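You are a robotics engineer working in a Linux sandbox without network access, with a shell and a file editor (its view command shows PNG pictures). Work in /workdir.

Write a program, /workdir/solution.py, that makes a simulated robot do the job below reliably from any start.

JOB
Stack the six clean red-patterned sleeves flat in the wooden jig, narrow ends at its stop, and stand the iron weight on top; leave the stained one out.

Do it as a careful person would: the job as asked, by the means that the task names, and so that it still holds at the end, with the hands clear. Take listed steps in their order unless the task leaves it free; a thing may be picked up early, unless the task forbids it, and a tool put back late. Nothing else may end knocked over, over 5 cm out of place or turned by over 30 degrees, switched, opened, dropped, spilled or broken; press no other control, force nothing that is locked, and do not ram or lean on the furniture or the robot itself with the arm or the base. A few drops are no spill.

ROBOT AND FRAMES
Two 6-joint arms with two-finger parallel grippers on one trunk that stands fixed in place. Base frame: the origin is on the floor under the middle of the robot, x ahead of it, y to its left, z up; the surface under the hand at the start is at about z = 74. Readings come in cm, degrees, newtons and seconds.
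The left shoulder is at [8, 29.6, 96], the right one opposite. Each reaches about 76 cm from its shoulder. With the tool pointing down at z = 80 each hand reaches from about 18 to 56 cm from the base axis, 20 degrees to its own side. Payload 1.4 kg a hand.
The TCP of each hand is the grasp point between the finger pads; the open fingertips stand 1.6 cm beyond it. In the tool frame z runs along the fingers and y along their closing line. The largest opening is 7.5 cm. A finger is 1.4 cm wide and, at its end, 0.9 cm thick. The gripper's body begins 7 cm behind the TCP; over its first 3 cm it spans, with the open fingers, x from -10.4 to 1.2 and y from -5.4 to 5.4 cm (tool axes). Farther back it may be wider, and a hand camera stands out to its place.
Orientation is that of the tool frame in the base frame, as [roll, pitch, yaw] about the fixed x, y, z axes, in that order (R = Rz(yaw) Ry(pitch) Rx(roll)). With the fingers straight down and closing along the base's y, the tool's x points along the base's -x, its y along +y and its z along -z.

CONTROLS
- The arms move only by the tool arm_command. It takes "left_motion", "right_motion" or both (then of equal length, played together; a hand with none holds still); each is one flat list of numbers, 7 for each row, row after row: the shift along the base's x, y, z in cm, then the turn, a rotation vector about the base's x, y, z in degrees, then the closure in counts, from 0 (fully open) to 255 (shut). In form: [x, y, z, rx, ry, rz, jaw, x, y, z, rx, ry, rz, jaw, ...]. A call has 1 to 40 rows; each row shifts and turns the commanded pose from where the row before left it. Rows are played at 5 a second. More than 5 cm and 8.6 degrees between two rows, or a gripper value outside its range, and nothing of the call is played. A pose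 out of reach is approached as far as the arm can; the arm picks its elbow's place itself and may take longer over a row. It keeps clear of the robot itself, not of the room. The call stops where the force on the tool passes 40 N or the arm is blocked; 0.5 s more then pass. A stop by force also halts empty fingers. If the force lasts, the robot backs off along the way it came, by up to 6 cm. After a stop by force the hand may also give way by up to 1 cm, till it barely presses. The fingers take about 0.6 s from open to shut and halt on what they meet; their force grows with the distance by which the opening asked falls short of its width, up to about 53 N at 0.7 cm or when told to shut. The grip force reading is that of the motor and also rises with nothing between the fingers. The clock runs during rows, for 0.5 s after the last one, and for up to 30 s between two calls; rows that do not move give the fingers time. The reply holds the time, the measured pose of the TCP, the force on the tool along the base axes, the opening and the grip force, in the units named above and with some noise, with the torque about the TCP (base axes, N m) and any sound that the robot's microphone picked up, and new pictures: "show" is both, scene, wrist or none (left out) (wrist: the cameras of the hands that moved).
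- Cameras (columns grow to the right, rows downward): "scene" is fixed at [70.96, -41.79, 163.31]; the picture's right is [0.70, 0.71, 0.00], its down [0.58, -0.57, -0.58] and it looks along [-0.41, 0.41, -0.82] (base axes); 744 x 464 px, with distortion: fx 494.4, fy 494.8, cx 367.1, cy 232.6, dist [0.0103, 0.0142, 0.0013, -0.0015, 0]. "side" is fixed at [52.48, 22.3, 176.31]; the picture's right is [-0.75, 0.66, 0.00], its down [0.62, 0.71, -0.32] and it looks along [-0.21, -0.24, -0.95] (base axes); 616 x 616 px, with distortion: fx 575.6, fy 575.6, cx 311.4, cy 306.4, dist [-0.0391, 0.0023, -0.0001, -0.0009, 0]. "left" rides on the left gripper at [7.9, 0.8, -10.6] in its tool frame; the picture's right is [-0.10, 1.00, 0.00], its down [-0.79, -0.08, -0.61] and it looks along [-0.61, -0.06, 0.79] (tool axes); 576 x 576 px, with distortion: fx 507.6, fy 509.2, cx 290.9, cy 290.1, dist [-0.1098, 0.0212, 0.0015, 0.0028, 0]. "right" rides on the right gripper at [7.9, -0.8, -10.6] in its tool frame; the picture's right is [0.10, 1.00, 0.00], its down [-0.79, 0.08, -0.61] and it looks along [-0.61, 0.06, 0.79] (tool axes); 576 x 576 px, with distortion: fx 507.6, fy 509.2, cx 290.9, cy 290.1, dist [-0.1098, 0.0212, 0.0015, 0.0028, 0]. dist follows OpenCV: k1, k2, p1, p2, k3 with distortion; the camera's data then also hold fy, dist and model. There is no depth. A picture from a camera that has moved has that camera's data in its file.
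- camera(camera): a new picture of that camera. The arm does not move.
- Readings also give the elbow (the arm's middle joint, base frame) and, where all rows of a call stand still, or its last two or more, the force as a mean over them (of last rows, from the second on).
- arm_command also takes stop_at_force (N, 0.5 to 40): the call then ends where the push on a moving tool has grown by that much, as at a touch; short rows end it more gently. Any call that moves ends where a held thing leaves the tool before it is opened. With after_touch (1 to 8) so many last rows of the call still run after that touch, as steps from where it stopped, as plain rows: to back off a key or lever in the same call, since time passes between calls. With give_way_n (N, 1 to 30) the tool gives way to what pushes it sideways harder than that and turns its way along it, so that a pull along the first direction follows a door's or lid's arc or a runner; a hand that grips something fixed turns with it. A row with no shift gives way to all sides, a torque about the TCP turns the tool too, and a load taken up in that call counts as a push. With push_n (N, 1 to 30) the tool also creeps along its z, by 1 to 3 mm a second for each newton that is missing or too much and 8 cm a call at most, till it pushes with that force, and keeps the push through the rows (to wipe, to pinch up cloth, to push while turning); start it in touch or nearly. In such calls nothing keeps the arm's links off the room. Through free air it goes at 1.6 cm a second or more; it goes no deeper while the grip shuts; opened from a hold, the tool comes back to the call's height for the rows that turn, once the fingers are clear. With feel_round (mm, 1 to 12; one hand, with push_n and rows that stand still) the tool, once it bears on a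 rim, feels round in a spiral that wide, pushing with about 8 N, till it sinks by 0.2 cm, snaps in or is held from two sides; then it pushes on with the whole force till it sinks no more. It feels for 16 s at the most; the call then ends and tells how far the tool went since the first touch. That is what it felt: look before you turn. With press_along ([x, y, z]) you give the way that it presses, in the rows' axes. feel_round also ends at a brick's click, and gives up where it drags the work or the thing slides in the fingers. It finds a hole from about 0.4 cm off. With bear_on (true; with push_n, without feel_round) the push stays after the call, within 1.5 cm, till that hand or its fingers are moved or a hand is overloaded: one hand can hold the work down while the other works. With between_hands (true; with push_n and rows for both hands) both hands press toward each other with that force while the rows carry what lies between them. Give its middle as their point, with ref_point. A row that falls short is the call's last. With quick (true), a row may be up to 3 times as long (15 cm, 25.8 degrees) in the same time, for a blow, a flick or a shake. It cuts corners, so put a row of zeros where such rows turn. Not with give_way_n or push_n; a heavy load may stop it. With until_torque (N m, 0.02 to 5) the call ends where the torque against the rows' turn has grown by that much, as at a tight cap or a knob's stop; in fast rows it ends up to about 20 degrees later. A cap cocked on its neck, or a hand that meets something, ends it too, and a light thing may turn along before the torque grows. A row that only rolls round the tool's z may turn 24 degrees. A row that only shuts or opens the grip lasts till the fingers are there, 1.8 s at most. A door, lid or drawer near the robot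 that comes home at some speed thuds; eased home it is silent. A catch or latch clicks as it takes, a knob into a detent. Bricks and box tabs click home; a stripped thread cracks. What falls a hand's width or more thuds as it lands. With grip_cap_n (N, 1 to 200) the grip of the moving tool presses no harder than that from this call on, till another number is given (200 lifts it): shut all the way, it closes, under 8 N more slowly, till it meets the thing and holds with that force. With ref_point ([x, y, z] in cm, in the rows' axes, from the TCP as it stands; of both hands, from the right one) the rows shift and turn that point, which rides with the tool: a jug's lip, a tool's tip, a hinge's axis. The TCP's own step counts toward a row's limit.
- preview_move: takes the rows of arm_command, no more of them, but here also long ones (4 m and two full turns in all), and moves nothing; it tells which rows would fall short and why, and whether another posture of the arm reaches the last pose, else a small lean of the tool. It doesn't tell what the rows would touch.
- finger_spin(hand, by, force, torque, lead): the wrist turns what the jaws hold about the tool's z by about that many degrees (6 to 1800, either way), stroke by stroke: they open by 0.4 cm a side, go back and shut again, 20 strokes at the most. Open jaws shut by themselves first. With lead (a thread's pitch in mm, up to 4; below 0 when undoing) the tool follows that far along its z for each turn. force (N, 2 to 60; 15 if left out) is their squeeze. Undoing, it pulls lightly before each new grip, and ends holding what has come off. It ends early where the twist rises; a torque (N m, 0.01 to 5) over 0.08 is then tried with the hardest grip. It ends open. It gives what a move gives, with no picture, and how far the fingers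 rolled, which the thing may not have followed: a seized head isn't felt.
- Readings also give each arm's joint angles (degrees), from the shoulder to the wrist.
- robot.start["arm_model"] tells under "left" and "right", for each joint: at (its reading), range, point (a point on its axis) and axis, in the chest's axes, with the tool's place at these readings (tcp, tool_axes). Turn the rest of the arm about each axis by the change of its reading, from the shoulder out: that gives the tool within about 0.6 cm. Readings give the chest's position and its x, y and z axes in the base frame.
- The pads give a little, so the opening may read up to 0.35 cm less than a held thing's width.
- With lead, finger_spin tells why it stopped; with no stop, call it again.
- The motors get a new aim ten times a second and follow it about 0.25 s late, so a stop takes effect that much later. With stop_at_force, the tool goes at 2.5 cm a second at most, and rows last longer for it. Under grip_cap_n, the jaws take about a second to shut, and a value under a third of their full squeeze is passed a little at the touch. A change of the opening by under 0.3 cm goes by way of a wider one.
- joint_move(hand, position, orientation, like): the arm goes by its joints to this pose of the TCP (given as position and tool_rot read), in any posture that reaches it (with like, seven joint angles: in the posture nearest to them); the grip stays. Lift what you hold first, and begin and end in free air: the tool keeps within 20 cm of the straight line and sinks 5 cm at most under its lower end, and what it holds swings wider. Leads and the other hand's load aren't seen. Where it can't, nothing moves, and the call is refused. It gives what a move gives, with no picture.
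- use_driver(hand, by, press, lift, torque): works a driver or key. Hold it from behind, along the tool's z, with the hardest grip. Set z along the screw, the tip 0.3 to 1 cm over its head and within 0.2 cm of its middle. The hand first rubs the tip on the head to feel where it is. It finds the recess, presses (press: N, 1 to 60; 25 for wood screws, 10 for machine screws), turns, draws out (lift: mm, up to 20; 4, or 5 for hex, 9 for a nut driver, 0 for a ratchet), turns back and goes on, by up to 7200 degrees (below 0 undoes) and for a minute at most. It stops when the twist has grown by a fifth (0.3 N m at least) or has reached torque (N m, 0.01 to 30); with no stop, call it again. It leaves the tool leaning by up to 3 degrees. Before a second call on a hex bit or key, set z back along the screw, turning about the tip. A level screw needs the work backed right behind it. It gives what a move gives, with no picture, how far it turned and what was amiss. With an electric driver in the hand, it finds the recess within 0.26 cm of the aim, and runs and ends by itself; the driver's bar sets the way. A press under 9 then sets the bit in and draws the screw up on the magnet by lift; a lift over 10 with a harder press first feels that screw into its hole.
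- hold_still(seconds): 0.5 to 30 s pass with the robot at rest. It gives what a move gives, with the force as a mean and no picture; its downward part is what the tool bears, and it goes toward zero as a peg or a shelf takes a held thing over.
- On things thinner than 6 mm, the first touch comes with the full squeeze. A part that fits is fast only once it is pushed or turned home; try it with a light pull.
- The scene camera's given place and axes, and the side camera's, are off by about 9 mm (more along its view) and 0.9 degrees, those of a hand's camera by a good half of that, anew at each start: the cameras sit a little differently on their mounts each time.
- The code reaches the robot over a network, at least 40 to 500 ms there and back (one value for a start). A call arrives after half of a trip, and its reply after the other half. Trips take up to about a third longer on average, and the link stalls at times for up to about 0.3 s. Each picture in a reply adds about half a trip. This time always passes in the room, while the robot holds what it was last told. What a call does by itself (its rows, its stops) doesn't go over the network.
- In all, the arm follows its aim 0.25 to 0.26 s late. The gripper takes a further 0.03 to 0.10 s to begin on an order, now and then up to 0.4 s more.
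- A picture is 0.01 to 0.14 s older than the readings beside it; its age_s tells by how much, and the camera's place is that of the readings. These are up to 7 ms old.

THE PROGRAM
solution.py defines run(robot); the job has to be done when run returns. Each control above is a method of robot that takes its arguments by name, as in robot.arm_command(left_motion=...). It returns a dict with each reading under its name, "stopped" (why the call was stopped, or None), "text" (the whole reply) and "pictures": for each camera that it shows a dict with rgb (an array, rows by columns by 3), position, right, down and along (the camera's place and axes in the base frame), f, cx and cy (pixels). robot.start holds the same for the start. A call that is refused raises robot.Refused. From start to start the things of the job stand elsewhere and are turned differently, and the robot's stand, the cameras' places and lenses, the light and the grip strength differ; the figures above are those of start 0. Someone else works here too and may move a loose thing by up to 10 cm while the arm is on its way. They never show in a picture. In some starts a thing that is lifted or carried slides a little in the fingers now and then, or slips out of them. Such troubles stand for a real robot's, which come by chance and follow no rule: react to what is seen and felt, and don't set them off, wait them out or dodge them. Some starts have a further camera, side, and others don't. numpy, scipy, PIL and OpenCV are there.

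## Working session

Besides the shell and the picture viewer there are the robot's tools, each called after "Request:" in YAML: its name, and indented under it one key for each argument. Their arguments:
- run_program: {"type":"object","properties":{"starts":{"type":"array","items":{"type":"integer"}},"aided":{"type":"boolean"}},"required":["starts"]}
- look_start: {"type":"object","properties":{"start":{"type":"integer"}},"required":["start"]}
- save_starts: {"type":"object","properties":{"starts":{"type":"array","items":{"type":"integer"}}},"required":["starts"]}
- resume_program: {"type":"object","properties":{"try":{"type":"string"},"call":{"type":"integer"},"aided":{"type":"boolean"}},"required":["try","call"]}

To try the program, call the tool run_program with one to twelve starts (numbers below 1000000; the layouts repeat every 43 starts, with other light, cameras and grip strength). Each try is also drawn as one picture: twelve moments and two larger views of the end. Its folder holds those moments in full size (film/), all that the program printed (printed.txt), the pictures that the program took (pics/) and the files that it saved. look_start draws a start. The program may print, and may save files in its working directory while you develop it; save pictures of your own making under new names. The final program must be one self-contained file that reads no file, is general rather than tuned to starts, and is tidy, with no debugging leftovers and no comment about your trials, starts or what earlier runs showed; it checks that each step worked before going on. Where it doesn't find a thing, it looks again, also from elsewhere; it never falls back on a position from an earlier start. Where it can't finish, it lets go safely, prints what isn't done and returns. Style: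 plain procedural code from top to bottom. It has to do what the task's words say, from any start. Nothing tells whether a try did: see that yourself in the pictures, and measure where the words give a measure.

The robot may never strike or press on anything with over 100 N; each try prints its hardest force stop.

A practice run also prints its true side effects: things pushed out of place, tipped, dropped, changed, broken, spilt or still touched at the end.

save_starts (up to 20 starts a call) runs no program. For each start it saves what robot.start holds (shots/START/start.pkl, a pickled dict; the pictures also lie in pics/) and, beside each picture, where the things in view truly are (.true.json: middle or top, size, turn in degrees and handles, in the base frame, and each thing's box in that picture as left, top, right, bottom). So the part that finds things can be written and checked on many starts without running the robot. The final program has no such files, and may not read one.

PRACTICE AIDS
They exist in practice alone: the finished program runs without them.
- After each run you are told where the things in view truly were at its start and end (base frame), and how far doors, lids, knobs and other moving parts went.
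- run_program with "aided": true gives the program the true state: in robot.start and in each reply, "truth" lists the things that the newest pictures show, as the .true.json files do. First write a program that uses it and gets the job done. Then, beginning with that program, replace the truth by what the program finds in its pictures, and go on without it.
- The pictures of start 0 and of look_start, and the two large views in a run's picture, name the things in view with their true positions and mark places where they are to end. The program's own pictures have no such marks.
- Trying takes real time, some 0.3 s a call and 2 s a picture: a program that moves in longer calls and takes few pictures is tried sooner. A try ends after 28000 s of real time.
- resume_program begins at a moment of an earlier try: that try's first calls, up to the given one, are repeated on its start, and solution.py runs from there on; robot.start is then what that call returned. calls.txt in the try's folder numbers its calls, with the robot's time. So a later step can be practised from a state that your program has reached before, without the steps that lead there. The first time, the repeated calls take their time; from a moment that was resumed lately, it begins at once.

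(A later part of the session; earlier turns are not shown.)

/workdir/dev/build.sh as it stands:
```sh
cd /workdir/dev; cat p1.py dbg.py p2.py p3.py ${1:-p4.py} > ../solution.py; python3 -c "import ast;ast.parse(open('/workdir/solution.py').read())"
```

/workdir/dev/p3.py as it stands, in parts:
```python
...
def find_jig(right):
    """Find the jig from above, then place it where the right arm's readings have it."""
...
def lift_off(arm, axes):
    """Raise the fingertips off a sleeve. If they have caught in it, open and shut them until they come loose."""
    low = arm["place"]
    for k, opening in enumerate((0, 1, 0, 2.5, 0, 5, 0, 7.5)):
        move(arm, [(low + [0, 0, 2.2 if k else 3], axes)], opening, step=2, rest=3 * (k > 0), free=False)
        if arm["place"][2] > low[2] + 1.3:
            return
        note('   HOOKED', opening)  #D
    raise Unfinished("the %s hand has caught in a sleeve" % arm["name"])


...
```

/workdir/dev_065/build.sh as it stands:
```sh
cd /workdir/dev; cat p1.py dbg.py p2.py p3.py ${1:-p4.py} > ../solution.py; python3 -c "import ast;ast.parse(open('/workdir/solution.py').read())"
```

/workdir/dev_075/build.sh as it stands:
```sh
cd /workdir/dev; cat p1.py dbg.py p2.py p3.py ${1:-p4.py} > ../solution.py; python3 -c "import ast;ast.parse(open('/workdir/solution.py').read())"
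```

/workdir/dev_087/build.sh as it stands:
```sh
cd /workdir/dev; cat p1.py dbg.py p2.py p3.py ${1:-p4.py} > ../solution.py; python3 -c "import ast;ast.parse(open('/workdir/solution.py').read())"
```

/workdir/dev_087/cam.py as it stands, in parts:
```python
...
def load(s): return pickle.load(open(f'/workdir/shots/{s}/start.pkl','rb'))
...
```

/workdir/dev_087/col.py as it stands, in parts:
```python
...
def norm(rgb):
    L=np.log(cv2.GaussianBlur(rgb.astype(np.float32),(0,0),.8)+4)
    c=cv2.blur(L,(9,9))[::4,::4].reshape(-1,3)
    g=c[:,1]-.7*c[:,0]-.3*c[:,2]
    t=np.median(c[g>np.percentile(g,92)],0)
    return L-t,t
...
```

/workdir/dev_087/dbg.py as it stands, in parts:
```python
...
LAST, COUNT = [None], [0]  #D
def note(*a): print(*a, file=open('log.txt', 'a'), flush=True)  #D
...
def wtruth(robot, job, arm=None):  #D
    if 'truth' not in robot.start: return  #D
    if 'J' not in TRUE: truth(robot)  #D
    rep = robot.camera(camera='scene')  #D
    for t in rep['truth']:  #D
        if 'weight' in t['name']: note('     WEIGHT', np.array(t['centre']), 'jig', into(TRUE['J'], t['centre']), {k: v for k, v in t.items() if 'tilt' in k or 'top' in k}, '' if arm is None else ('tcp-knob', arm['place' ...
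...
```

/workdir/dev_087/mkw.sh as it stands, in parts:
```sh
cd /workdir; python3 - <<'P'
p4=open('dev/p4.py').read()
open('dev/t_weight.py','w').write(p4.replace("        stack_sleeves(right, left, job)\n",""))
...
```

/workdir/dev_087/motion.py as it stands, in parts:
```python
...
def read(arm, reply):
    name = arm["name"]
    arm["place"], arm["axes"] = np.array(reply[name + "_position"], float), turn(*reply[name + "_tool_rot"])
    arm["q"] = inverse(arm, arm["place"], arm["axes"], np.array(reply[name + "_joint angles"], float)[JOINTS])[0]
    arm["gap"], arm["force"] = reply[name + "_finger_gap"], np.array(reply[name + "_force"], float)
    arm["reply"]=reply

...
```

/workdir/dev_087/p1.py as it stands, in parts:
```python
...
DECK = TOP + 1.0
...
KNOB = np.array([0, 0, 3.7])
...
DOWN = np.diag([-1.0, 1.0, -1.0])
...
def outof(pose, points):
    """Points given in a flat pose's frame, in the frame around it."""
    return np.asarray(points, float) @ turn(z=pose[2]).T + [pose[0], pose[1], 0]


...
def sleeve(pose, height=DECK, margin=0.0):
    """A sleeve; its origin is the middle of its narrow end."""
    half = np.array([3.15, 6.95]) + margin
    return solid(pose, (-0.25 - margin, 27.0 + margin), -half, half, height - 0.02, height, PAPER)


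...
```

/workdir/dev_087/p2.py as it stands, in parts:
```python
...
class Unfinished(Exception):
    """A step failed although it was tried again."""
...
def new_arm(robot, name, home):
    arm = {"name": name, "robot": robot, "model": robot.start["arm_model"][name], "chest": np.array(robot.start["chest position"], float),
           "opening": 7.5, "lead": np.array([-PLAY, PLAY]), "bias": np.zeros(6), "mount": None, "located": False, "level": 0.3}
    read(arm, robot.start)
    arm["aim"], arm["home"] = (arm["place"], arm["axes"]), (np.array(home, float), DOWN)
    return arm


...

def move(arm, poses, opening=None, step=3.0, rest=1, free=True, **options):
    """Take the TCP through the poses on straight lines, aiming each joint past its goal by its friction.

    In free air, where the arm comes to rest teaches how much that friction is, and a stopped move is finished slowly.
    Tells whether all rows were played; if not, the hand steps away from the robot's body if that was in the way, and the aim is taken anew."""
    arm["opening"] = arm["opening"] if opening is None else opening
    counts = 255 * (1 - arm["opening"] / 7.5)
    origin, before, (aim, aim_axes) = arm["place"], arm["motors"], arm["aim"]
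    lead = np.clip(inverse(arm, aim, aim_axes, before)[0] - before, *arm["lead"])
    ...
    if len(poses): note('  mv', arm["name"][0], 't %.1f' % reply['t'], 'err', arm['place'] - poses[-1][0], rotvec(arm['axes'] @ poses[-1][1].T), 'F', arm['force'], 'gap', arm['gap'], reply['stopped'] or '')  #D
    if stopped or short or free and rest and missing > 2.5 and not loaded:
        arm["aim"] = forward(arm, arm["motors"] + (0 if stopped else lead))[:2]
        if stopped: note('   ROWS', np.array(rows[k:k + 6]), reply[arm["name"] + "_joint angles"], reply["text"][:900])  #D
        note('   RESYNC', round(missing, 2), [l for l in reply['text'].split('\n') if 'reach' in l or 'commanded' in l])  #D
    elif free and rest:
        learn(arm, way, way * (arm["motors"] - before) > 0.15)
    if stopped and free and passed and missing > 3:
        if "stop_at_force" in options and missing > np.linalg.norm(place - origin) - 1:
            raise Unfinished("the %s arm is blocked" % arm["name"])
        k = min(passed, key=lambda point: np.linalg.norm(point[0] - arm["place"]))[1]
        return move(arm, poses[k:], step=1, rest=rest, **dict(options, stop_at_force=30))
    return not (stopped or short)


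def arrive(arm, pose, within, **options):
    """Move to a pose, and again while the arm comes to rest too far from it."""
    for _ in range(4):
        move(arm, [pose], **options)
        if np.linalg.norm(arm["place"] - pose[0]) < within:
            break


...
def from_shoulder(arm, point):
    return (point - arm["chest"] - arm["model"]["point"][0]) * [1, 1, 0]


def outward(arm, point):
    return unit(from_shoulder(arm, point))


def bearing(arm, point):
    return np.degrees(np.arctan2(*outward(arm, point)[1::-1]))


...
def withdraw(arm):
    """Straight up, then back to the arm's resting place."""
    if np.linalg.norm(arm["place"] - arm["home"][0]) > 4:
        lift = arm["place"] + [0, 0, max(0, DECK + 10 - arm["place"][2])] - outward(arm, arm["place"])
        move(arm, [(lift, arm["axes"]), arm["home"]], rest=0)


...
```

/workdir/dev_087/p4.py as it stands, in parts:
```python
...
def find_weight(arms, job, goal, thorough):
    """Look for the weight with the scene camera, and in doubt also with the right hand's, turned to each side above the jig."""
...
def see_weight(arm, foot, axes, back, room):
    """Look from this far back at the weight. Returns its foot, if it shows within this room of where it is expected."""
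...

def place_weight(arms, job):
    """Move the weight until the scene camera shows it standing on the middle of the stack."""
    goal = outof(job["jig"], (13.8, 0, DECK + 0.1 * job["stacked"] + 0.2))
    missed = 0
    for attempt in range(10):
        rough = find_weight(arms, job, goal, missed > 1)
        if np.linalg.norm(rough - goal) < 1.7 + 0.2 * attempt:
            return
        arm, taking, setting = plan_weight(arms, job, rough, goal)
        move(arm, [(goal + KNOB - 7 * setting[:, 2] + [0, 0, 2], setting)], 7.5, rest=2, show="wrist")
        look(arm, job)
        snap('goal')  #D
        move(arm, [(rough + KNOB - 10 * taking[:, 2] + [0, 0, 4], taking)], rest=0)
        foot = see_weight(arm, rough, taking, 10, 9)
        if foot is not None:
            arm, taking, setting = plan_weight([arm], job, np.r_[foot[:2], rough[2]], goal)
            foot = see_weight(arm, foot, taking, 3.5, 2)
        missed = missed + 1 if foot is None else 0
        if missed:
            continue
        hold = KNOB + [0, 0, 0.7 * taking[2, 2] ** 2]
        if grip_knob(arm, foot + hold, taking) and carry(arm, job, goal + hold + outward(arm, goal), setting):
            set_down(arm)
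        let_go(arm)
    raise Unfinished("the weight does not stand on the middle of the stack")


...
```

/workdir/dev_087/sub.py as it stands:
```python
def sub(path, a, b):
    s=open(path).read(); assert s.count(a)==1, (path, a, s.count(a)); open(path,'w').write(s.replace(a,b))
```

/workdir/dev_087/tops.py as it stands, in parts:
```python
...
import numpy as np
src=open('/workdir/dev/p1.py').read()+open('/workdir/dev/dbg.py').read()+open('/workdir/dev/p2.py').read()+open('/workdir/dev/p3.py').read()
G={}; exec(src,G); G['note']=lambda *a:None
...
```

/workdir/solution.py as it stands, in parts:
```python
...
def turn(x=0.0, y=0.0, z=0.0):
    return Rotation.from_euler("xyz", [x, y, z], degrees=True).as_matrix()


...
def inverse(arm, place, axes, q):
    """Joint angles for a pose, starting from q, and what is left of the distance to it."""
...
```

```bash
cd /workdir && cat > dev/dragstats.py <<'E'
import glob,re,sys,numpy as np
rows=[]
for f in sorted(glob.glob('runs/*/log.txt')):
    run=f.split('/')[1]
    if run[:3] not in sys.argv[1:]: continue
    L=open(f).read().split('\n')
    i=0
    while i<len(L):
        if L[i].startswith('   drag'):
            a=re.findall(r'\[([^\]]*)\]',L[i]); way=np.array(a[0].split(),float); pt=a[1] if len(a)>1 else ''
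            tilt=L[i].replace('np.float64','').split('(0, ')[-1]
            j=i+1; sh=[];tf=[];arm=None;hook=False
            while j<len(L) and not L[j].startswith(('   drag','   dump','   made')):
                if L[j].startswith('  mv'): arm=arm or L[j].split()[1]; last=L[j]
                if 'HOOKED' in L[j]: hook=True
                if L[j].startswith('   touch'):
                    tf.append(float(np.array(re.findall(r'F \[([^\]]*)\]',last)[0].split(),float)[2]))
                if L[j].startswith('     short'):
                    b=re.findall(r'\[([^\]]*)\]',L[j]); sh.append((np.array(b[0].split(),float),np.array(b[1].split(),float) if len(b)>1 else np.zeros(3)))
                j+=1
            bad=hook or any(np.linalg.norm(s)>2.2 or np.linalg.norm(F[:2])>20 for s,F in sh)
            rows.append((run,arm,way,pt,tilt,tf,sh,hook,bad))
        i+=1
print(len(rows),sum(r[-1] for r in rows))
for r in rows:
    if r[-1]: print(r[0],r[1],r[2],r[3],r[4][:10],r[5],[(s[:2].round(1).tolist(),F.tolist()) for s,F in r[6]],'HOOK'*r[7])
for arm in 'lr':
    z=np.array([max(F[2] for s,F in r[6]) for r in rows if r[1]==arm and not r[-1] and r[6]])
    z=z[z!=0]
    print(arm,len(z),np.percentile(z,[5,25,50,75,90,95,99]))
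    z=np.array([r[6][0][1][2] for r in rows if r[1]==arm and not r[-1] and r[6]]); z=z[z!=0]
    print(' first',np.percentile(z,[5,25,50,75,90,95,99]))
    z=np.array([r[5][-1] for r in rows if r[1]==arm and not r[-1] and r[5]])
    print(' touch',np.percentile(z,[5,25,50,75,90,95,99]), np.bincount([len(r[5]) for r in rows if r[1]==arm]))
E
python3 dev/dragstats.py 065 070 072 075 087 088; sed -n 380,392p runs/088_start146/log.txt | cut -c1-200; sed -n 420,426p runs/088_start146/log.txt | cut -c1-200
```

```text
784 16
065_start51 r [-0.95  0.    0.  ]  -8, (55.0) [15.0] [([-0.7, -0.0], [34.6, 16.7, -0.6]), ([0.9, 0.7], [8.6, 1.6, 4.4]), ([0.9, 0.7], [-12.3, -15.9, 13.9]), ([1.1, 0.8], [-19.0, -19.6, 12.6])] 
065_start58 l [ 0.46 -7.23  1.21] 12.01 -1.5   0.   -8, (-38.7 [17.5] [([0.1, -1.1], [-0.1, 4.6, 14.4]), ([0.0, -2.4], [-8.0, 17.0, 13.5]), ([0.3, -4.9], [-1.7, 6.4, 2.3])] 
070_start72 l [-0.28 -7.37  0.34] 11.65 -1.5   0.   -8, (-55.5 [6.6] [([-0.0, -1.4], [-13.0, 24.0, 6.1])] HOOK
072_start86 l [-0.66 -6.63  0.41] 10.81 -1.5   0.   -8, (-19.3 [10.4] [([-0.1, -1.3], [7.7, 5.6, 11.3]), ([-0.4, -3.7], [-5.0, 22.2, 10.2])] HOOK
072_start86 l [-0.62 -6.97  0.85] 10.72 -1.5   0.   -8, (-18.2 [7.4] [([-0.1, -1.1], [-6.0, 6.7, 5.4]), ([-0.4, -3.4], [-10.8, 21.7, 9.6])] 
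072_start86 l [-0.4  -7.41  3.08] 10.68 -1.5   0.   -8, (-16.2 [8.8] [([-0.0, -1.0], [-0.1, 3.0, 9.4]), ([-0.3, -3.4], [-12.5, 22.1, 10.5])] 
072_start86 l [-0.17 -7.68  5.35] 10.67 -1.49  0.   -8, (-14.6 [7.9] [([-0.0, -1.1], [-0.1, 5.0, 9.2]), ([-0.3, -3.4], [-11.8, 21.7, 10.1])] 
072_start86 l [ 0.07 -7.79  7.95] 10.71 -1.49  0.   -8, (-13.3 [6.3] [([0.0, -1.0], [1.0, 3.1, 10.0]), ([-0.2, -3.2], [-9.5, 18.9, 9.8])] 
072_start86 l [ 0.27 -7.89 10.21] 10.73 -1.48  0.   -8, (-12.0 [8.2] [([-0.0, -1.0], [4.2, 3.7, 11.6]), ([-0.2, -3.0], [-9.1, 17.5, 8.7])] 
072_start86 l [ 0.56 -8.49 12.32] 10.71 -1.47  0.   -8, (-9.58 [11.1] [([0.0, -1.0], [3.9, 2.4, 12.5]), ([-0.2, -3.1], [-8.0, 18.5, 9.6])] 
072_start86 l [ 0.82 -8.78 14.5 ] 10.76 -1.45  0.   -8, (-7.84 [8.1] [([0.0, -1.0], [2.5, 2.9, 10.7]), ([-0.2, -3.1], [-9.3, 19.4, 8.4])] 
072_start86 l [  2.49 -13.79  16.66] 10.8  -1.44  0.   -8, (-10.1 [7.9] [([-0.1, -1.9], [-7.8, 9.6, 8.6]), ([0.1, -5.0], [-17.4, 28.9, 7.5])] 
072_start86 l [  3.52 -14.57  20.92] 10.87 -1.4   0.   -8, (-5.67 [8.3] [([0.0, -1.9], [-6.2, 8.3, 8.4]), ([-0.0, -6.0], [-0.5, 0.9, 0.2])] 
075_start104 l [-0.01  7.83 -1.69] 11.75  1.5   0.   -16, (-46. [6.7] [([-0.2, 1.4], [5.1, -6.0, 1.0])] HOOK
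088_start154 l [-0.76 -7.2  -0.61] 11.38 -1.5   0.   -8, (-28.8 [6.9, 9.3] [([-0.1, -1.3], [8.9, 1.2, 11.4]), ([-0.4, -3.8], [-19.3, 25.4, 10.6])] HOOK
088_start155 l [-0.74 -6.93 -0.37] 10.95 -1.5   0.   -8, (-15.4 [7.0] [([-0.1, -1.1], [3.4, 2.2, 11.9]), ([-0.3, -3.5], [0.8, 16.2, 10.1])] HOOK
l 736 [ 3.3  6.3  9.7 11.3 12.5 13.7 16. ]
 first [ 2.775  5.     8.5   10.8   12.1   13.3   16.   ]
 touch [ 4.975  6.8    8.4   10.6   13.65  16.45  26.655] [  0 708  35   8]
r 32 [ 0.81   2.975  6.1    7.8    9.27   9.4   11.332]
 first [-0.245  1.325  1.85   3.125  4.78   7.005  7.707]
 touch [ 7.165  9.55  12.25  13.85  15.63  17.115 18.535] [ 0 16 11  6]
  mv r t 329.5 err [-0.27 -0.24  0.75] [-0.24  0.74 -0.04] F [-8.6 -7.   8.8] gap 3.43 
   touch [-0.3  -0.25 -0.65] -1.4
  mv r t 330.7 err [-0.13  0.04 -0.07] [ 0.11  0.21 -0.04] F [ 6.5  3.5 -3.1] gap 3.44 
   slid [-0.14 -1.16  0.38]
  mv r t 331.9 err [0.39 0.26 0.41] [ 0.24 -0.68  0.04] F [-5.7 -4.7  2.8] gap 3.44 
   slid [ 0.42 -0.13  0.71]
  mv r t 333.1 err [-0.05 -0.09  0.01] [-0.04  0.04  0.03] F [-6.4 -3.7  3.3] gap 3.44 
   slid [-0.05  0.3   0.21]
  mv r t 334.5 err [ 0.07  0.05 -0.07] [ 0.12 -0.13 -0.03] F [-6.1 -5.6  1.4] gap 3.44 
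   slid [0.08 1.55 0.1 ]
  mv r t 336.7 err [-0.3  -0.47 -0.61] [-1.39  1.36 -0.26] F [-0.2  0.6  3.6] gap 3.44 
   shut 15.55 [15.45 -2.38  1.45] 0.17
  mv r t 339.9 err [ 0.08  2.52 -6.01] [-0.09 -0.22  0.14] F [-1.8 -0.4  3.4] gap 0.17 stopped in row 4 (right hand): the force on the tool passed its limit at 40 N (the readings are from after the st
   RESYNC 6.51 ['stopped in row 4 (right hand): the force on the tool passed its limit at 40 N (the readings are from after the stop); the commanded pose is now the measured one']
  mv r t 343.8 err [ 0.09  0.04 -0.42] [ 0.14 -0.4  -0.41] F [ 4.5  3.6 -3.1] gap 0.17 
  mv r t 345.2 err [ 0.46 -0.04 -0.25] [-0.21 -0.65 -1.5 ] F [ 0.   0.  -3.5] gap 0.17 
  mv r t 346.6 err [ 0.31 -0.06 -0.86] [-0.86 -0.16 -1.64] F [-5.5  2.5  0.8] gap 0.17 
  mv r t 348.0 err [ 0.49 -0.15 -0.85] [-1.35 -0.51 -1.48] F [-4.8  4.5  2.6] gap 0.12 
  mv r t 350.6 err [ 0.07  0.05 -0.42] [ 0.66  0.39 -0.4 ] F [ 4.6 -5.1 -4.1] gap 0.18 
  mv r t 351.8 err [ 0.06 -0.15 -0.15] [ 0.04 -0.26 -0.37] F [ 4.9 -4.3 -5.3] gap 0.18 
```

```bash
cd /workdir && for r in 070_start72 072_start86 075_start104 088_start155; do echo "== $r"; grep -vE "^(left_|right_|chest|right joints|left joints| \[|stops so|stopped in)" runs/$r/log.txt | grep -B7 -A5 HOOKED | cut -c1-170; done
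```

```text
== 070_start72
  mv l t 117.7 err [-0.18  0.36 -0.37] [ 0.93  0.64 -0.19] F [0.5 0.  2.3] gap 0.0 
  mv l t 118.8 err [ 0.    0.13 -0.32] [0.37 0.23 0.11] F [ 5.  -6.1 -1.9] gap 0.0 
  mv l t 120.0 err [-0.02 -0.03  0.61] [-0.33 -0.17 -0.  ] F [-1.8  1.9  6.6] gap 0.0 
   touch [-0.01 -0.04 -0.21] -0.8213485911546001
  mv l t 121.3 err [0.16 1.24 1.19] [-0.11 -0.13  0.04] F [-13.   24.    6.1] gap 0.0 
     short [-0.02 -1.42  0.  ] [-13.   24.    6.1]
  mv l t 122.3 err [ 0.05  0.26 -2.62] [0.27 0.03 0.26] F [ -0.4   3.4 -12.5] gap 0.0 
   HOOKED 0
  mv l t 123.7 err [ 0.51 -0.6   1.47] [-1.53 -1.06  0.03] F [0.4 0.6 0.5] gap 1.01 
  mv l t 125.4 err [ 0.31 -0.1   0.06] [-0.5  -0.18 -0.02] F [-1.   1.9 -2.4] gap 7.49 
   dump 15
   cam [ 0.  0. -0.] [-0.09  0.47 -0.04 -0.14 -0.16  0.11] 104 0.38
   cam [ 0.   0.6 -0. ] [-0.09 -0.06 -0.05 -0.31 -0.18  0.11] 103 0.37
== 072_start86
  mv l t 160.8 err [-0.32  0.04  0.81] [ 0.14  0.22 -0.16] F [-1.4  1.4 10.4] gap 0.02 
   touch [-0.33  0.04  0.44] -0.36819828320660686
  mv l t 162.1 err [0.62 1.22 0.86] [ 0.41  0.12 -0.2 ] F [ 7.7  5.6 11.3] gap 0.02 
     short [-0.12 -1.34  0.  ] [ 7.7  5.6 11.3]
  mv l t 163.9 err [0.95 4.54 0.85] [ 1.93 -0.18  3.08] F [-5.  22.2 10.2] gap 0.02 
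     short [-0.36 -3.72  0.  ] [-5.  22.2 10.2]
  mv l t 165.1 err [-0.35  0.25 -2.8 ] [2.5  0.66 2.49] F [  3.9  -4.3 -15.1] gap 0.02 
   HOOKED 0
  mv l t 166.7 err [-0.84  0.11 -1.16] [ 0.92  1.96 -0.07] F [ 3.3 -1.4 -7.3] gap 1.01 
   HOOKED 1
  mv l t 168.3 err [-0.46  0.1  -0.29] [0.34 0.68 0.11] F [-0.9 -1.1 -3.6] gap 0.0 
  mv l t 170.2 err [-0.52  0.44 -0.29] [ 0.71  0.34 -0.15] F [-0.6  1.5 -3.2] gap 7.49 
   dump 20
   cam [0. 0. 0.] [ 0.12  0.    0.04  0.09 -0.3   0.17] 118 0.73
   cam [ 0.3 -1.5  0. ] [ 0.11  0.    0.05  0.17 -0.32  0.21] 117 0.73
== 075_start104
  mv l t 407.6 err [-0.06  0.13  0.87] [0.13 0.28 0.06] F [-4.5  4.5  6.7] gap 0.02 
   touch [-0.06  0.13 -0.15] -1.0228722219645785
  mv l t 409.1 err [ 0.69 -1.9   1.37] [0.13 0.14 0.53] F [ 5.1 -6.   1. ] gap 0.02 stopped in row 3 (left hand): the force on the tool passed its limit at 40 N (the read
   ROWS [[  0.63   0.76   2.5   -1.76  -1.77  -0.21 255.  ]
   RESYNC 2.45 ['stopped in row 3 (left hand): the force on the tool passed its limit at 40 N (the readings are from after the stop); the commanded pose is now the measur
     short [-0.23  1.39 -0.  ] [ 5.1 -6.   1. ]
  mv l t 410.5 err [-0.05  0.11 -2.8 ] [0.27 0.29 0.53] F [-4.1  4.  -8.2] gap 0.02 
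   HOOKED 0
  mv l t 412.4 err [-0.14  0.16 -0.42] [ 0.53  0.58 -0.07] F [-1.2  1.2 -3.5] gap 0.98 
   made 0.01 STUCK
  mv l t 414.5 err [-0.25  0.16  0.13] [ 0.21  0.31 -0.04] F [-8.9 10.5 -1.6] gap 7.48 
   dump 40
   cam [0. 0. 0.] [ 0.04 -0.29 -0.    0.54 -0.12  0.3 ] 257 0.92
== 088_start155
  mv l t 173.3 err [-0.08 -0.01  0.63] [ 0.15  0.09 -0.26] F [-4.1  1.   7. ] gap 0.01 
   touch [-0.08 -0.01 -0.37] -0.9947558578440094
  mv l t 174.5 err [0.68 0.97 1.07] [ 2.31 -0.39  0.21] F [ 3.4  2.2 11.9] gap 0.01 
     short [-0.1  -1.09 -0.  ] [ 3.4  2.2 11.9]
  mv l t 176.0 err [0.99 4.16 1.05] [ 2.2  -0.46  0.25] F [ 0.8 16.2 10.1] gap 0.01 
     short [-0.34 -3.51  0.  ] [ 0.8 16.2 10.1]
  mv l t 177.2 err [ 0.02  0.66 -2.72] [ 2.46 -0.22  0.67] F [  1.9  -1.9 -12.3] gap 0.01 
   HOOKED 0
  mv l t 178.8 err [ 0.57 -0.01  0.49] [ 0.23 -1.17 -0.18] F [-0.9 -0.1 -3. ] gap 0.97 
   made 0.1 STUCK
  mv l t 180.6 err [ 0.01 -0.07  0.44] [ 0.19 -0.35 -0.56] F [-1.2 -1.6 -3.2] gap 7.51 
   dump 21
   cam [0. 0. 0.] [-0.04  0.   -0.02  0.33 -0.2  -0.  ] 179 1.02
```

```bash
cd /workdir && cat > dev/p4_state.py <<'E'


def run(robot):
    r = robot.start
    note('start', r['t'], r['left_position'], r['left_force'], r['left_finger_gap'], r['right_position'])
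    for k in range(3):
        r = robot.arm_command(right_motion=[0, 0, 1.5, 0, 0, 0, 0] * 2 + [0, 0, 0, 0, 0, 0, 0] * 2)
        note('right up', r['t'], r['right_position'], r['right_force'], r['stopped'], r['left_position'], r['left_force'])
E
sh dev/build.sh p4_state.py
```

```text
(no output)
```

Request:
resume_program:
  try: "088_start154"
  call: 55

```text
start 154: the program ran to its end; ended at 104 s after 3 calls; force stops 0; side effects: none; picture: runs/089_start154/film.png
truly, at the start (base frame, cm): red-patterned sleeve middle [43.4, 44.2, 75.0]; red-patterned sleeve middle [43.7, 36.9, 75.0]; red-patterned sleeve middle [44.0, 30.1, 75.0]; red-patterned sleeve middle [43.4, 22.9, 75.0]; red-patterned sleeve middle [44.0, 8.9, 75.0]; red-patterned sleeve middle [43.4, 1.8, 75.0]; round iron weight middle [63.6, -21.0, 76.3], turned 118.0 degrees; steel printing frame middle [36.0, -49.5, 74.9], turned -90.0 degrees; red locking key middle [33.5, -32.0, 75.0], turned -83.0 degrees; red locking key middle [41.5, -32.0, 75.0], turned -98.0 degrees; stained red-patterned sleeve middle [43.7, 16.1, 75.0]; letter r block middle [52.8, -43.0, 75.2], turned -96.0 degrees; spit picture block middle [52.8, -36.5, 75.2], turned -2.0 degrees; letter a block middle [52.8, -30.0, 75.2], turned -87.0 degrees; yellow spacing bar middle [38.5, -67.0, 74.6], turned 2.0 degrees; letter a block middle [60.5, -41.1, 75.2], turned 88.0 degrees
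truly, at the end (base frame, cm): red-patterned sleeve middle [43.4, 44.2, 75.0]; red-patterned sleeve middle [43.7, 36.9, 75.0]; red-patterned sleeve middle [44.0, 30.0, 75.0]; red-patterned sleeve middle [43.4, 22.9, 75.0]; red-patterned sleeve middle [43.6, -15.0, 75.8]; red-patterned sleeve middle [43.5, -14.5, 75.5]; round iron weight middle [63.6, -21.0, 76.3], turned 118.0 degrees; stained red-patterned sleeve middle [43.8, 12.2, 75.0]; red locking key middle [33.5, -32.0, 75.0], turned -83.0 degrees; red locking key middle [41.5, -32.0, 75.0], turned -98.0 degrees; letter a block middle [52.8, -30.0, 75.2], turned -87.0 degrees; spit picture block middle [52.8, -36.5, 75.2], turned -2.0 degrees; steel printing frame middle [36.0, -49.5, 74.9], turned -90.0 degrees; letter r block middle [52.8, -43.0, 75.2], turned -96.0 degrees; letter m block middle [60.5, -30.0, 75.2], turned -94.0 degrees; letter o block middle [60.5, -35.6, 75.2], turned -85.0 degrees
```

```bash
cd /workdir && sh dev/build.sh && cat > /tmp/reach.py <<'E'
import sys,pickle,numpy as np
sys.path.insert(0,'/workdir')
import solution as S
arm,job=pickle.load(open('/workdir/runs/088_start147/d43.pkl','rb'))
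print(arm['model']['range'],arm['model']['point'][0], arm['model']['point'], arm['model']['tcp'])
sh=arm['chest']+arm['model']['point'][0]
b=np.radians(10)
d=np.array([np.cos(b),np.sin(b),0])
for z in (77.7,76.0,79):
  for lean in (33,40,45,50,54,57,60,63,66,70,75):
    axes=S.turn(z=10)@S.turn(y=-lean)@S.DOWN
    q=arm['motors']; best=None
    for r in np.arange(55,80,0.1):
        p=np.r_[(sh+r*d)[:2],z]
        q2,e=S.inverse(arm,p,axes,q)
        if e>0.02: break
        q=q2;best=r
    cam=np.r_[0,0,z]+axes@[7.9,0,-10.6]
    print(z,lean,round(best,1),q.round(0),'cam h %.1f'%(cam[2]-74))
E
python3 /tmp/reach.py; python3 - <<'E'
import glob,json,numpy as np
for f in sorted(glob.glob('/workdir/shots/*/pics/*scene.true.json'))[:30]:
    t=json.load(open(f)); t=t if isinstance(t,list) else t.get('things',t)
    for x in t:
        if 'weight' in x['name']:
            c=np.array(x['centre']); print(f.split('/')[3],c, 'R %.1f L %.1f'%(np.hypot(*(c[:2]-[8,-29.6])),np.hypot(*(c[:2]-[8,29.6]))))
E
```

```text
[[-148.0, 173.0], [-88.0, 118.0], [0.0, 0.0], [2.0, 175.0], [-88.0, 88.0], [2.0, 178.0], [-118.0, 118.0]] [6.0, -30.0, -4.09] [[6.0, -30.0, -4.09], [7.71, -31.03, 0.0], [7.71, -31.03, 0.0], [10.15, -32.51, 26.25], [31.67, -45.54, 24.36], [35.01, -47.57, 16.93], [31.6, -45.53, 13.43]] [27.07, -45.54, 0.37]
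77.7 33 62.8 [10. 83. 19. 45. 90.  0.] cam h 8.3
77.7 40 65.6 [10. 85. 17. 38. 90.  0.] cam h 6.7
77.7 45 67.4 [10. 85. 20. 30. 90.  0.] cam h 5.6
77.7 50 69.2 [10. 88. 16. 26. 90.  0.] cam h 4.5
77.7 54 70.4 [10. 87. 20. 18. 90.  0.] cam h 3.5
77.7 57 71.3 [10. 89. 19. 15. 90.  0.] cam h 2.8
77.7 60 72.2 [10. 93. 14. 14. 90.  0.] cam h 2.2
77.7 63 72.9 [10. 92. 18.  7. 90.  0.] cam h 1.5
77.7 66 73.6 [10. 95. 14.  5. 90.  0.] cam h 0.8
77.7 70 74.3 [10. 94. 19. -3. 90.  0.] cam h -0.1
77.7 75 75.1 [10. 98. 16. -9. 90.  0.] cam h -1.2
76.0 33 62.9 [10. 84. 19. 43. 90.  0.] cam h 6.6
76.0 40 65.7 [10. 89. 14. 38. 90.  0.] cam h 5.0
76.0 45 67.5 [10. 89. 16. 30. 90.  0.] cam h 3.9
76.0 50 69.2 [10. 91. 14. 25. 90.  0.] cam h 2.8
76.0 54 70.4 [10. 91. 18. 18. 90.  0.] cam h 1.8
76.0 57 71.3 [10. 94. 14. 16. 90.  0.] cam h 1.1
76.0 60 72.0 [10. 92. 20.  8. 90.  0.] cam h 0.5
76.0 63 72.8 [10. 96. 14.  8. 90.  0.] cam h -0.2
76.0 66 73.4 [10. 95. 17.  2. 90.  0.] cam h -0.9
76.0 70 74.1 [10. 96. 18. -5. 90.  0.] cam h -1.8
76.0 75 74.8 [ 10.  99.  17. -11.  90.   0.] cam h -2.9
79 33 62.7 [10. 82. 17. 48. 90.  0.] cam h 9.6
79 40 65.5 [10. 83. 18. 39. 90.  0.] cam h 8.0
79 45 67.4 [10. 85. 17. 33. 90.  0.] cam h 6.9
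79 50 69.1 [10. 85. 20. 25. 90.  0.] cam h 5.8
79 54 70.4 [10. 86. 20. 20. 90.  0.] cam h 4.8
79 57 71.4 [10. 90. 14. 19. 90.  0.] cam h 4.1
79 60 72.2 [10. 89. 18. 13. 90.  0.] cam h 3.5
79 63 73.0 [10. 92. 15. 10. 90.  0.] cam h 2.8
79 66 73.7 [10. 94. 14.  7. 90.  0.] cam h 2.1
79 70 74.5 [10. 95. 15.  1. 90.  0.] cam h 1.2
79 75 75.3 [10. 97. 14. -6. 90.  0.] cam h 0.1
0 [55.5 -6.5 76.3] R 52.8 L 59.7
1 [ 63.7 -15.8  76.3] R 57.4 L 71.9
10 [ 63.2 -21.   76.3] R 55.9 L 74.9
11 [70.1 -8.1 76.3] R 65.7 L 72.6
12 [ 59.  -15.3  76.3] R 53.0 L 67.9
13 [64.6  9.7 76.3] R 68.9 L 60.0
14 [66.6 -4.7 76.3] R 63.7 L 67.9
15 [55.2 -6.8 76.3] R 52.4 L 59.6
16 [ 55.2 -15.7  76.3] R 49.2 L 65.4
17 [ 63.5 -16.   76.3] R 57.1 L 71.8
18 [ 69.2 -18.   76.3] R 62.3 L 77.5
19 [ 65.2 -14.1  76.3] R 59.3 L 72.0
2 [ 64.8 -29.9  76.3] R 56.8 L 82.3
20 [ 58.4 -16.3  76.3] R 52.1 L 68.2
21 [ 65.6 -20.   76.3] R 58.4 L 76.0
22 [58.   3.4 76.3] R 59.9 L 56.4
23 [ 62.9 -21.   76.3] R 55.6 L 74.7
24 [ 64.7 -20.2  76.3] R 57.5 L 75.5
25 [ 63.6 -21.   76.3] R 56.3 L 75.2
26 [ 61.7 -17.9  76.3] R 55.0 L 71.7
27 [ 68.5 -23.   76.3] R 60.9 L 80.2
28 [ 59.7 -32.3  76.3] R 51.8 L 80.7
29 [ 54.8 -29.7  76.3] R 46.8 L 75.5
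3 [51.8  5.4 76.3] R 56.1 L 50.0
4 [58.3  2.4 76.3] R 59.6 L 57.2
46 [51.8  5.4 76.3] R 56.1 L 50.0
49 [ 63.2 -19.2  76.3] R 56.2 L 73.7
5 [ 73.  -17.4  76.3] R 66.1 L 80.2
50 [ 63.5 -12.7  76.3] R 58.0 L 69.8
53 [ 63.2 -21.   76.3] R 55.9 L 74.9
```

View /workdir/runs/088_start147/film.png

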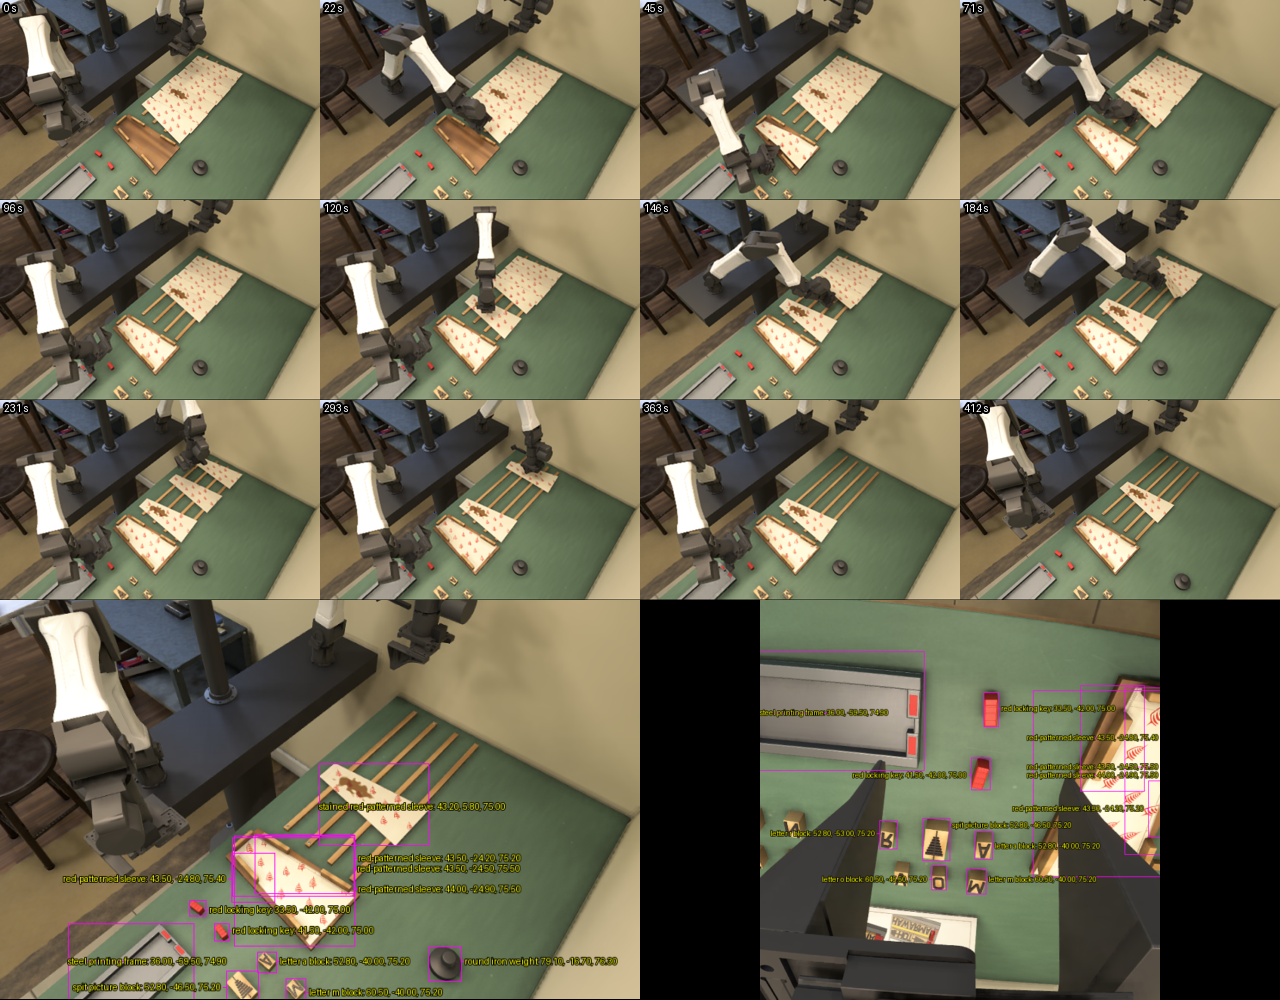

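```bash
cd /workdir && for f in $(ls runs/*/log.txt); do n=$(grep -c "scene weight" $f); if [ $n -gt 2 ]; then echo "$f: $(grep -E 'scene weight|left the tool$' $f | sed -E 's/.*weight \[([^]]*)\].*/[\1]/' | tr '\n' ' ' | cut -c1-220)"; fi; done; cat dev/p4_lean.py; tail -12 runs/088_start147/calls.txt
```

```text
runs/047_start5/log.txt: [ 73.27 -19.8   74.  ] [ 73.27 -19.8   74.  ] [ 73.27 -19.1   74.  ] [ 44.87 -24.5   75.2 ] 
runs/049_start2/log.txt: [ 65.36 -29.38  74.  ] [ 63.26 -30.08  74.  ] [ 61.86 -29.38  74.  ] [ 32.06 -25.38  75.2 ] 
runs/049_start4/log.txt: [58.17  0.94 74.  ] [46.87 -5.96 75.2 ] [44.07 -8.16 75.2 ] [38.17 -9.16 75.2 ] 
runs/060_start15/log.txt: [55.03 -6.65 74.  ] [53.63 -7.35 74.  ] [52.23 -8.05 74.  ] [ 32.03 -11.85  75.8 ] [ 31.43 -10.05  75.8 ] 
runs/060_start16/log.txt: [ 55.49 -16.26  74.  ] [ 32.89 -22.36  75.8 ] [ 32.59 -19.66  75.8 ] 
runs/063_start13/log.txt: [64.62  8.94 74.  ] [ 41.52 -23.96  74.  ] [ 52.02 -29.56  74.  ] [65.32  6.14 74.  ] [64.62  8.94 74.  ] [64.62  8.94 74.  ] [ 42.92 -23.96  74.  ] [ 41.52 -23.96  74.  ] [ 52.72 -29.56  74.  ] [ 52.02 -22.56  74.  ] [4
runs/063_start19/log.txt: [ 64.94 -14.78  74.  ] [ 69.14 -49.08  74.  ] [ 36.24 -39.28  74.  ] [ 67.04 -12.68  74.  ] [ 64.94 -11.98  74.  ] [ 37.24 -26.28  75.2 ] [ 39.04 -25.28  75.2 ] [ 38.74 -25.18  75.2 ] [ 37.84 -24.98  75.2 ] [ 39.04 -25.1
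runs/063_start3/log.txt: [51.9   6.08 74.  ] [ 30.9  -28.22  74.  ] [41.4  -5.12 74.  ] [52.6   3.28 74.  ] [51.9   4.68 74.  ] [40.   -3.02 74.  ] [42.8  -4.42 74.  ] [42.1  -5.12 74.  ] [42.8  -3.72 74.  ] [43.5  -2.32 74.  ] [39.3  -3.72 74. 
runs/064_start12/log.txt: [ 59.85 -14.85  74.  ] [ 60.55 -14.15  74.  ] [ 60.55 -14.15  74.  ] [ 59.85 -14.85  74.  ] [ 59.15 -16.25  74.  ] [ 33.55 -23.55  75.2 ] 
runs/064_start13/log.txt: [64.64  8.95 74.  ] [ 75.84 -41.45  74.  ] [65.34  9.65 74.  ] [63.94  8.25 74.  ] [65.34  9.65 74.  ] [42.84 -9.75 75.2 ] 
runs/064_start3/log.txt: [51.9   6.07 74.  ] [ 49.8  -27.53  74.  ] [53.3   6.07 74.  ] [52.6   4.67 74.  ] [53.3   5.37 74.  ] [ 32.9  -14.23  75.2 ] 
runs/065_start46/log.txt: [50.46  5.53 74.  ] [58.16 -0.07 74.  ] [ 32.16 -14.17  75.8 ] 
runs/070_start72/log.txt: [ 55.4  -29.51  74.  ] [ 63.8  -29.51  74.  ] [ 59.6  -28.11  74.  ] [ 33.5  -24.21  75.8 ] 
runs/070_start94/log.txt: [ 62.27 -15.82  74.  ] [ 66.47 -23.52  74.  ] [ 31.87 -19.82  75.8 ] 
runs/072_start55/log.txt: [ 58.44 -14.9   74.  ] [ 57.04 -15.6   74.  ] [ 32.44 -24.8   75.8 ] 
runs/072_start95/log.txt: [ 70.98 -17.83  74.  ] [ 68.88 -17.83  74.  ] [ 44.28 -14.53  75.8 ] 
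runs/087_start107/log.txt: [ 65.17 -20.85  74.  ] [ 63.07 -20.85  74.  ] [ 38.77 -24.65  75.8 ] 
runs/088_start135/log.txt: [ 63.58 -17.57  74.  ] [ 68.48 -25.97  74.  ] [ 39.68 -18.17  75.8 ] 


def corners(robot, tag):
    rep = robot.camera(camera='scene')
    ts = sorted({tuple(t['centre']): t for t in rep['truth'] if 'sleeve' in t['name'] and t['name'][0] == 'r'}.values(), key=lambda t: -t['centre'][2])
    for t in ts[:2]:
        note('   CORN', tag, np.array(t['centre']), t['top_z'], *np.array(t['corners']))


def run(robot):
    import pickle
    right, job = pickle.load(open('/workdir/runs/075_start98/d38.pkl', 'rb'))
    right["robot"] = robot
    read(right, robot.start)
    right["aim"] = forward(right, right["motors"])[:2]
    corners(robot, 'start')
    stack_faults(look_at_jig(right, job), job); snap('check')
    on_stop(right, job)
    corners(robot, 'looked')
    tuck(right, job, -1, 15.3, 0.3)
    stack_faults(look_at_jig(right, job), job); snap('check')
    on_stop(right, job)
    corners(robot, 'tucked')
    withdraw(right)
    corners(robot, 'end')
223 387.5 s arm_command
224 388.5 s arm_command
225 390.3 s arm_command
226 393.4 s arm_command
227 395.6 s arm_command
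228 395.6 s camera
229 399.5 s arm_command
230 402.2 s arm_command
231 403.8 s arm_command
232 406.6 s arm_command
233 411.5 s arm_command
234 411.6 s camera
```

```bash
cd /workdir && python3 - <<'E'
import sys; sys.path.insert(0,'dev')
from sub import sub
sub('dev/p3.py','''    """Raise the fingertips off a sleeve. If they have caught in it, open and shut them until they come loose."""
    low = arm["place"]
    for k, opening in enumerate((0, 1, 0, 2.5, 0, 5, 0, 7.5)):
        move(arm, [(low + [0, 0, 2.2 if k else 3], axes)], opening, step=2, rest=3 * (k > 0), free=False)
        if arm["place"][2] > low[2] + 1.3:
            return
        note('   HOOKED', opening)  #D
''','''    """Raise the fingertips off a sleeve. If they have caught in it, open and shut them, however slowly they go, until they come loose."""
    low = arm["place"]
    for k, opening in enumerate((0, 1, 3, 7.5, 0, 7.5)):
        for _ in range(25):
            move(arm, [(low + [0, 0, 2.2 if k else 3], axes)], opening, step=2, rest=8 * (k > 0), free=False)
            if arm["place"][2] > low[2] + 1.3:
                return
            note('   HOOKED', opening)  #D
            if abs(arm["gap"] - opening) < 0.4:
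                break
''')
sub('dev/p2.py','def move(arm, poses, opening=None, step=3.0, rest=1, free=True, **options):','def move(arm, poses, opening=None, step=3.0, rest=1, free=True, stalls=0, **options):')
sub('dev/p2.py','''        if "stop_at_force" in options and missing > np.linalg.norm(place - origin) - 1:
            raise Unfinished("the %s arm is blocked" % arm["name"])
''','''        stalls += missing > np.linalg.norm(place - origin) - 1
        if stalls > 3:
            raise Unfinished("the %s arm is blocked" % arm["name"])
''')
sub('dev/p2.py','step=1, rest=rest, **dict(options','step=1, rest=rest, stalls=stalls, **dict(options')
sub('dev/p4.py','''def place_weight(arms, job):''','''def draw_near(arm, foot):
    """Slide the weight toward the shoulder, with the shut fingertips pressed on its disc and the hand rolled to keep its camera off the table."""
    away, axes = outward(arm, foot), turn(z=bearing(arm, foot)) @ turn(y=-LEAN) @ DOWN @ turn(z=ROLL)
    move(arm, [(foot + KNOB - 10 * axes[:, 2] + [0, 0, 4], axes)], 7.5, rest=0)
    for back, room in ((10, 9), (5.5, 2)):
        foot = see_weight(arm, foot, axes, back, room)
        if foot is None:
            return
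    spot = foot - 2.2 * away + [0, 0, 2.0] - 1.6 * axes[:, 2]
    move(arm, [(spot - 2 * away + [0, 0, 2], axes)], 0, step=1.2)
    arrive(arm, (spot + [0, 0, 0.5], axes), 0.4, step=0.8)
    wtruth(arm['robot'], None, arm)  #D
    move(arm, [(spot - [0, 0, PRESS], axes)], step=0.8, free=False)
    wtruth(arm['robot'], None, arm); side(arm, 'press')  #D
    move(arm, [(spot - 8 * away - [0, 0, PRESS], axes)], step=0.8, free=False)
    wtruth(arm['robot'], None, arm); side(arm, 'pulled')  #D
    move(arm, [(arm["place"] - back * away + [0, 0, up], axes) for back, up in ((0.5, 1), (3, 5))], step=1.2)


def place_weight(arms, job):''')
open('dev/p4_far.py','w').write('''

LEAN, ROLL, PRESS = 62, 55, 3.0


def side(arm, tag):
    rep = arm['robot'].camera(camera='scene'); COUNT[0] += 1
    cv2.imwrite('v%02d_%s.jpg' % (COUNT[0], tag), rep['pictures']['scene']['rgb'][..., ::-1])
    note('     ', tag, 'tcp', arm['place'], 'lean %.1f' % np.degrees(np.arccos(-arm['axes'][2, 2])), 'cam', arm['place'] + arm['axes'] @ [7.9, 0, -10.6], arm['motors'])


def shove(arm, foot, radius):
    away = outward(arm, foot)
    axes = turn(z=bearing(arm, foot)) @ turn(y=-45) @ DOWN
    move(arm, [(foot + KNOB - 10 * axes[:, 2] + [0, 0, 4], axes)], 7.5, rest=0)
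    foot = see_weight(arm, foot, axes, 10, 9)
    foot = see_weight(arm, foot, axes, 5, 2)
    axes = turn(z=bearing(arm, foot)) @ turn(y=-60) @ DOWN
    far = radius - np.linalg.norm(from_shoulder(arm, foot))
    spot = foot - 1.1 * away + [0, 0, 4.3] - 1.6 * axes[:, 2]
    move(arm, [(spot - 1.5 * away + [0, 0, 1], axes)], 1.6, step=1.2)
    arrive(arm, (spot - 0.7 * away, axes), 0.3)
    for s in (0.5, 1, 1):
        move(arm, [(spot + s * far * away, axes)], step=0.5)
        wtruth(arm['robot'], None, arm)
    move(arm, [(arm["place"] - 4 * away + [0, 0, 4], axes)])


def run(robot):
    right, left = new_arm(robot, "right", (27, -45, 98)), new_arm(robot, "left", (30, 29, 98))
    withdraw(left); withdraw(right)
    job = find_jig(right)
    goal = outof(job["jig"], (13.8, 0, DECK))
    shove(right, find_weight((right, left), job, goal, False), 74.4)
    draw_near(right, find_weight((right, left), job, goal, False))
    find_weight((right, left), job, goal, False)
''')
E
sh dev/build.sh "p4.py p4_far.py"
```

```text
(no output)
```

Request:
run_program:
  starts: [5]
  aided: true

```text
start 5: the program ran to its end; ended at 59 s after 39 calls; force stops 0; side effects: none; picture: runs/090_start5/film.png
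truly, at the start (base frame, cm): red-patterned sleeve middle [43.4, 34.2, 75.0]; red-patterned sleeve middle [43.7, 26.9, 75.0]; red-patterned sleeve middle [44.0, 20.1, 75.0]; red-patterned sleeve middle [43.4, 12.9, 75.0]; red-patterned sleeve middle [44.0, -1.1, 75.0]; red-patterned sleeve middle [43.4, -8.2, 75.0]; round iron weight middle [73.0, -17.4, 76.3], turned -16.0 degrees; red locking key middle [33.5, -42.0, 75.0], turned -83.0 degrees; red locking key middle [41.5, -42.0, 75.0], turned -98.0 degrees; stained red-patterned sleeve middle [43.7, 6.1, 75.0]; steel printing frame middle [36.0, -59.5, 74.9], turned -90.0 degrees; spit picture block middle [52.8, -46.5, 75.2], turned -2.0 degrees; letter a block middle [52.8, -40.0, 75.2], turned -87.0 degrees; letter r block middle [52.8, -53.0, 75.2], turned -96.0 degrees; letter o block middle [60.5, -45.6, 75.2], turned -85.0 degrees; letter m block middle [60.5, -40.0, 75.2], turned -94.0 degrees
truly, at the end (base frame, cm): red-patterned sleeve middle [43.4, 34.2, 75.0]; red-patterned sleeve middle [43.7, 26.9, 75.0]; red-patterned sleeve middle [44.0, 20.1, 75.0]; red-patterned sleeve middle [43.4, 12.9, 75.0]; red-patterned sleeve middle [43.9, -1.0, 75.0]; red-patterned sleeve middle [40.4, -7.1, 75.0]; round iron weight middle [79.7, -15.9, 76.3], turned -5.0 degrees; red locking key middle [33.5, -42.0, 75.0], turned -83.0 degrees; red locking key middle [41.5, -42.0, 75.0], turned -98.0 degrees; steel printing frame middle [36.0, -59.5, 74.9], turned -90.0 degrees; spit picture block middle [52.8, -46.5, 75.2], turned -2.0 degrees; letter a block middle [52.8, -40.0, 75.2], turned -87.0 degrees; stained red-patterned sleeve middle [43.7, 6.1, 75.0]; letter r block middle [52.8, -53.0, 75.2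], turned -96.0 degrees; letter o block middle [60.5, -45.6, 75.2], turned -85.0 degrees; letter m block middle [60.5, -40.0, 75.2], turned -94.0 degrees
```

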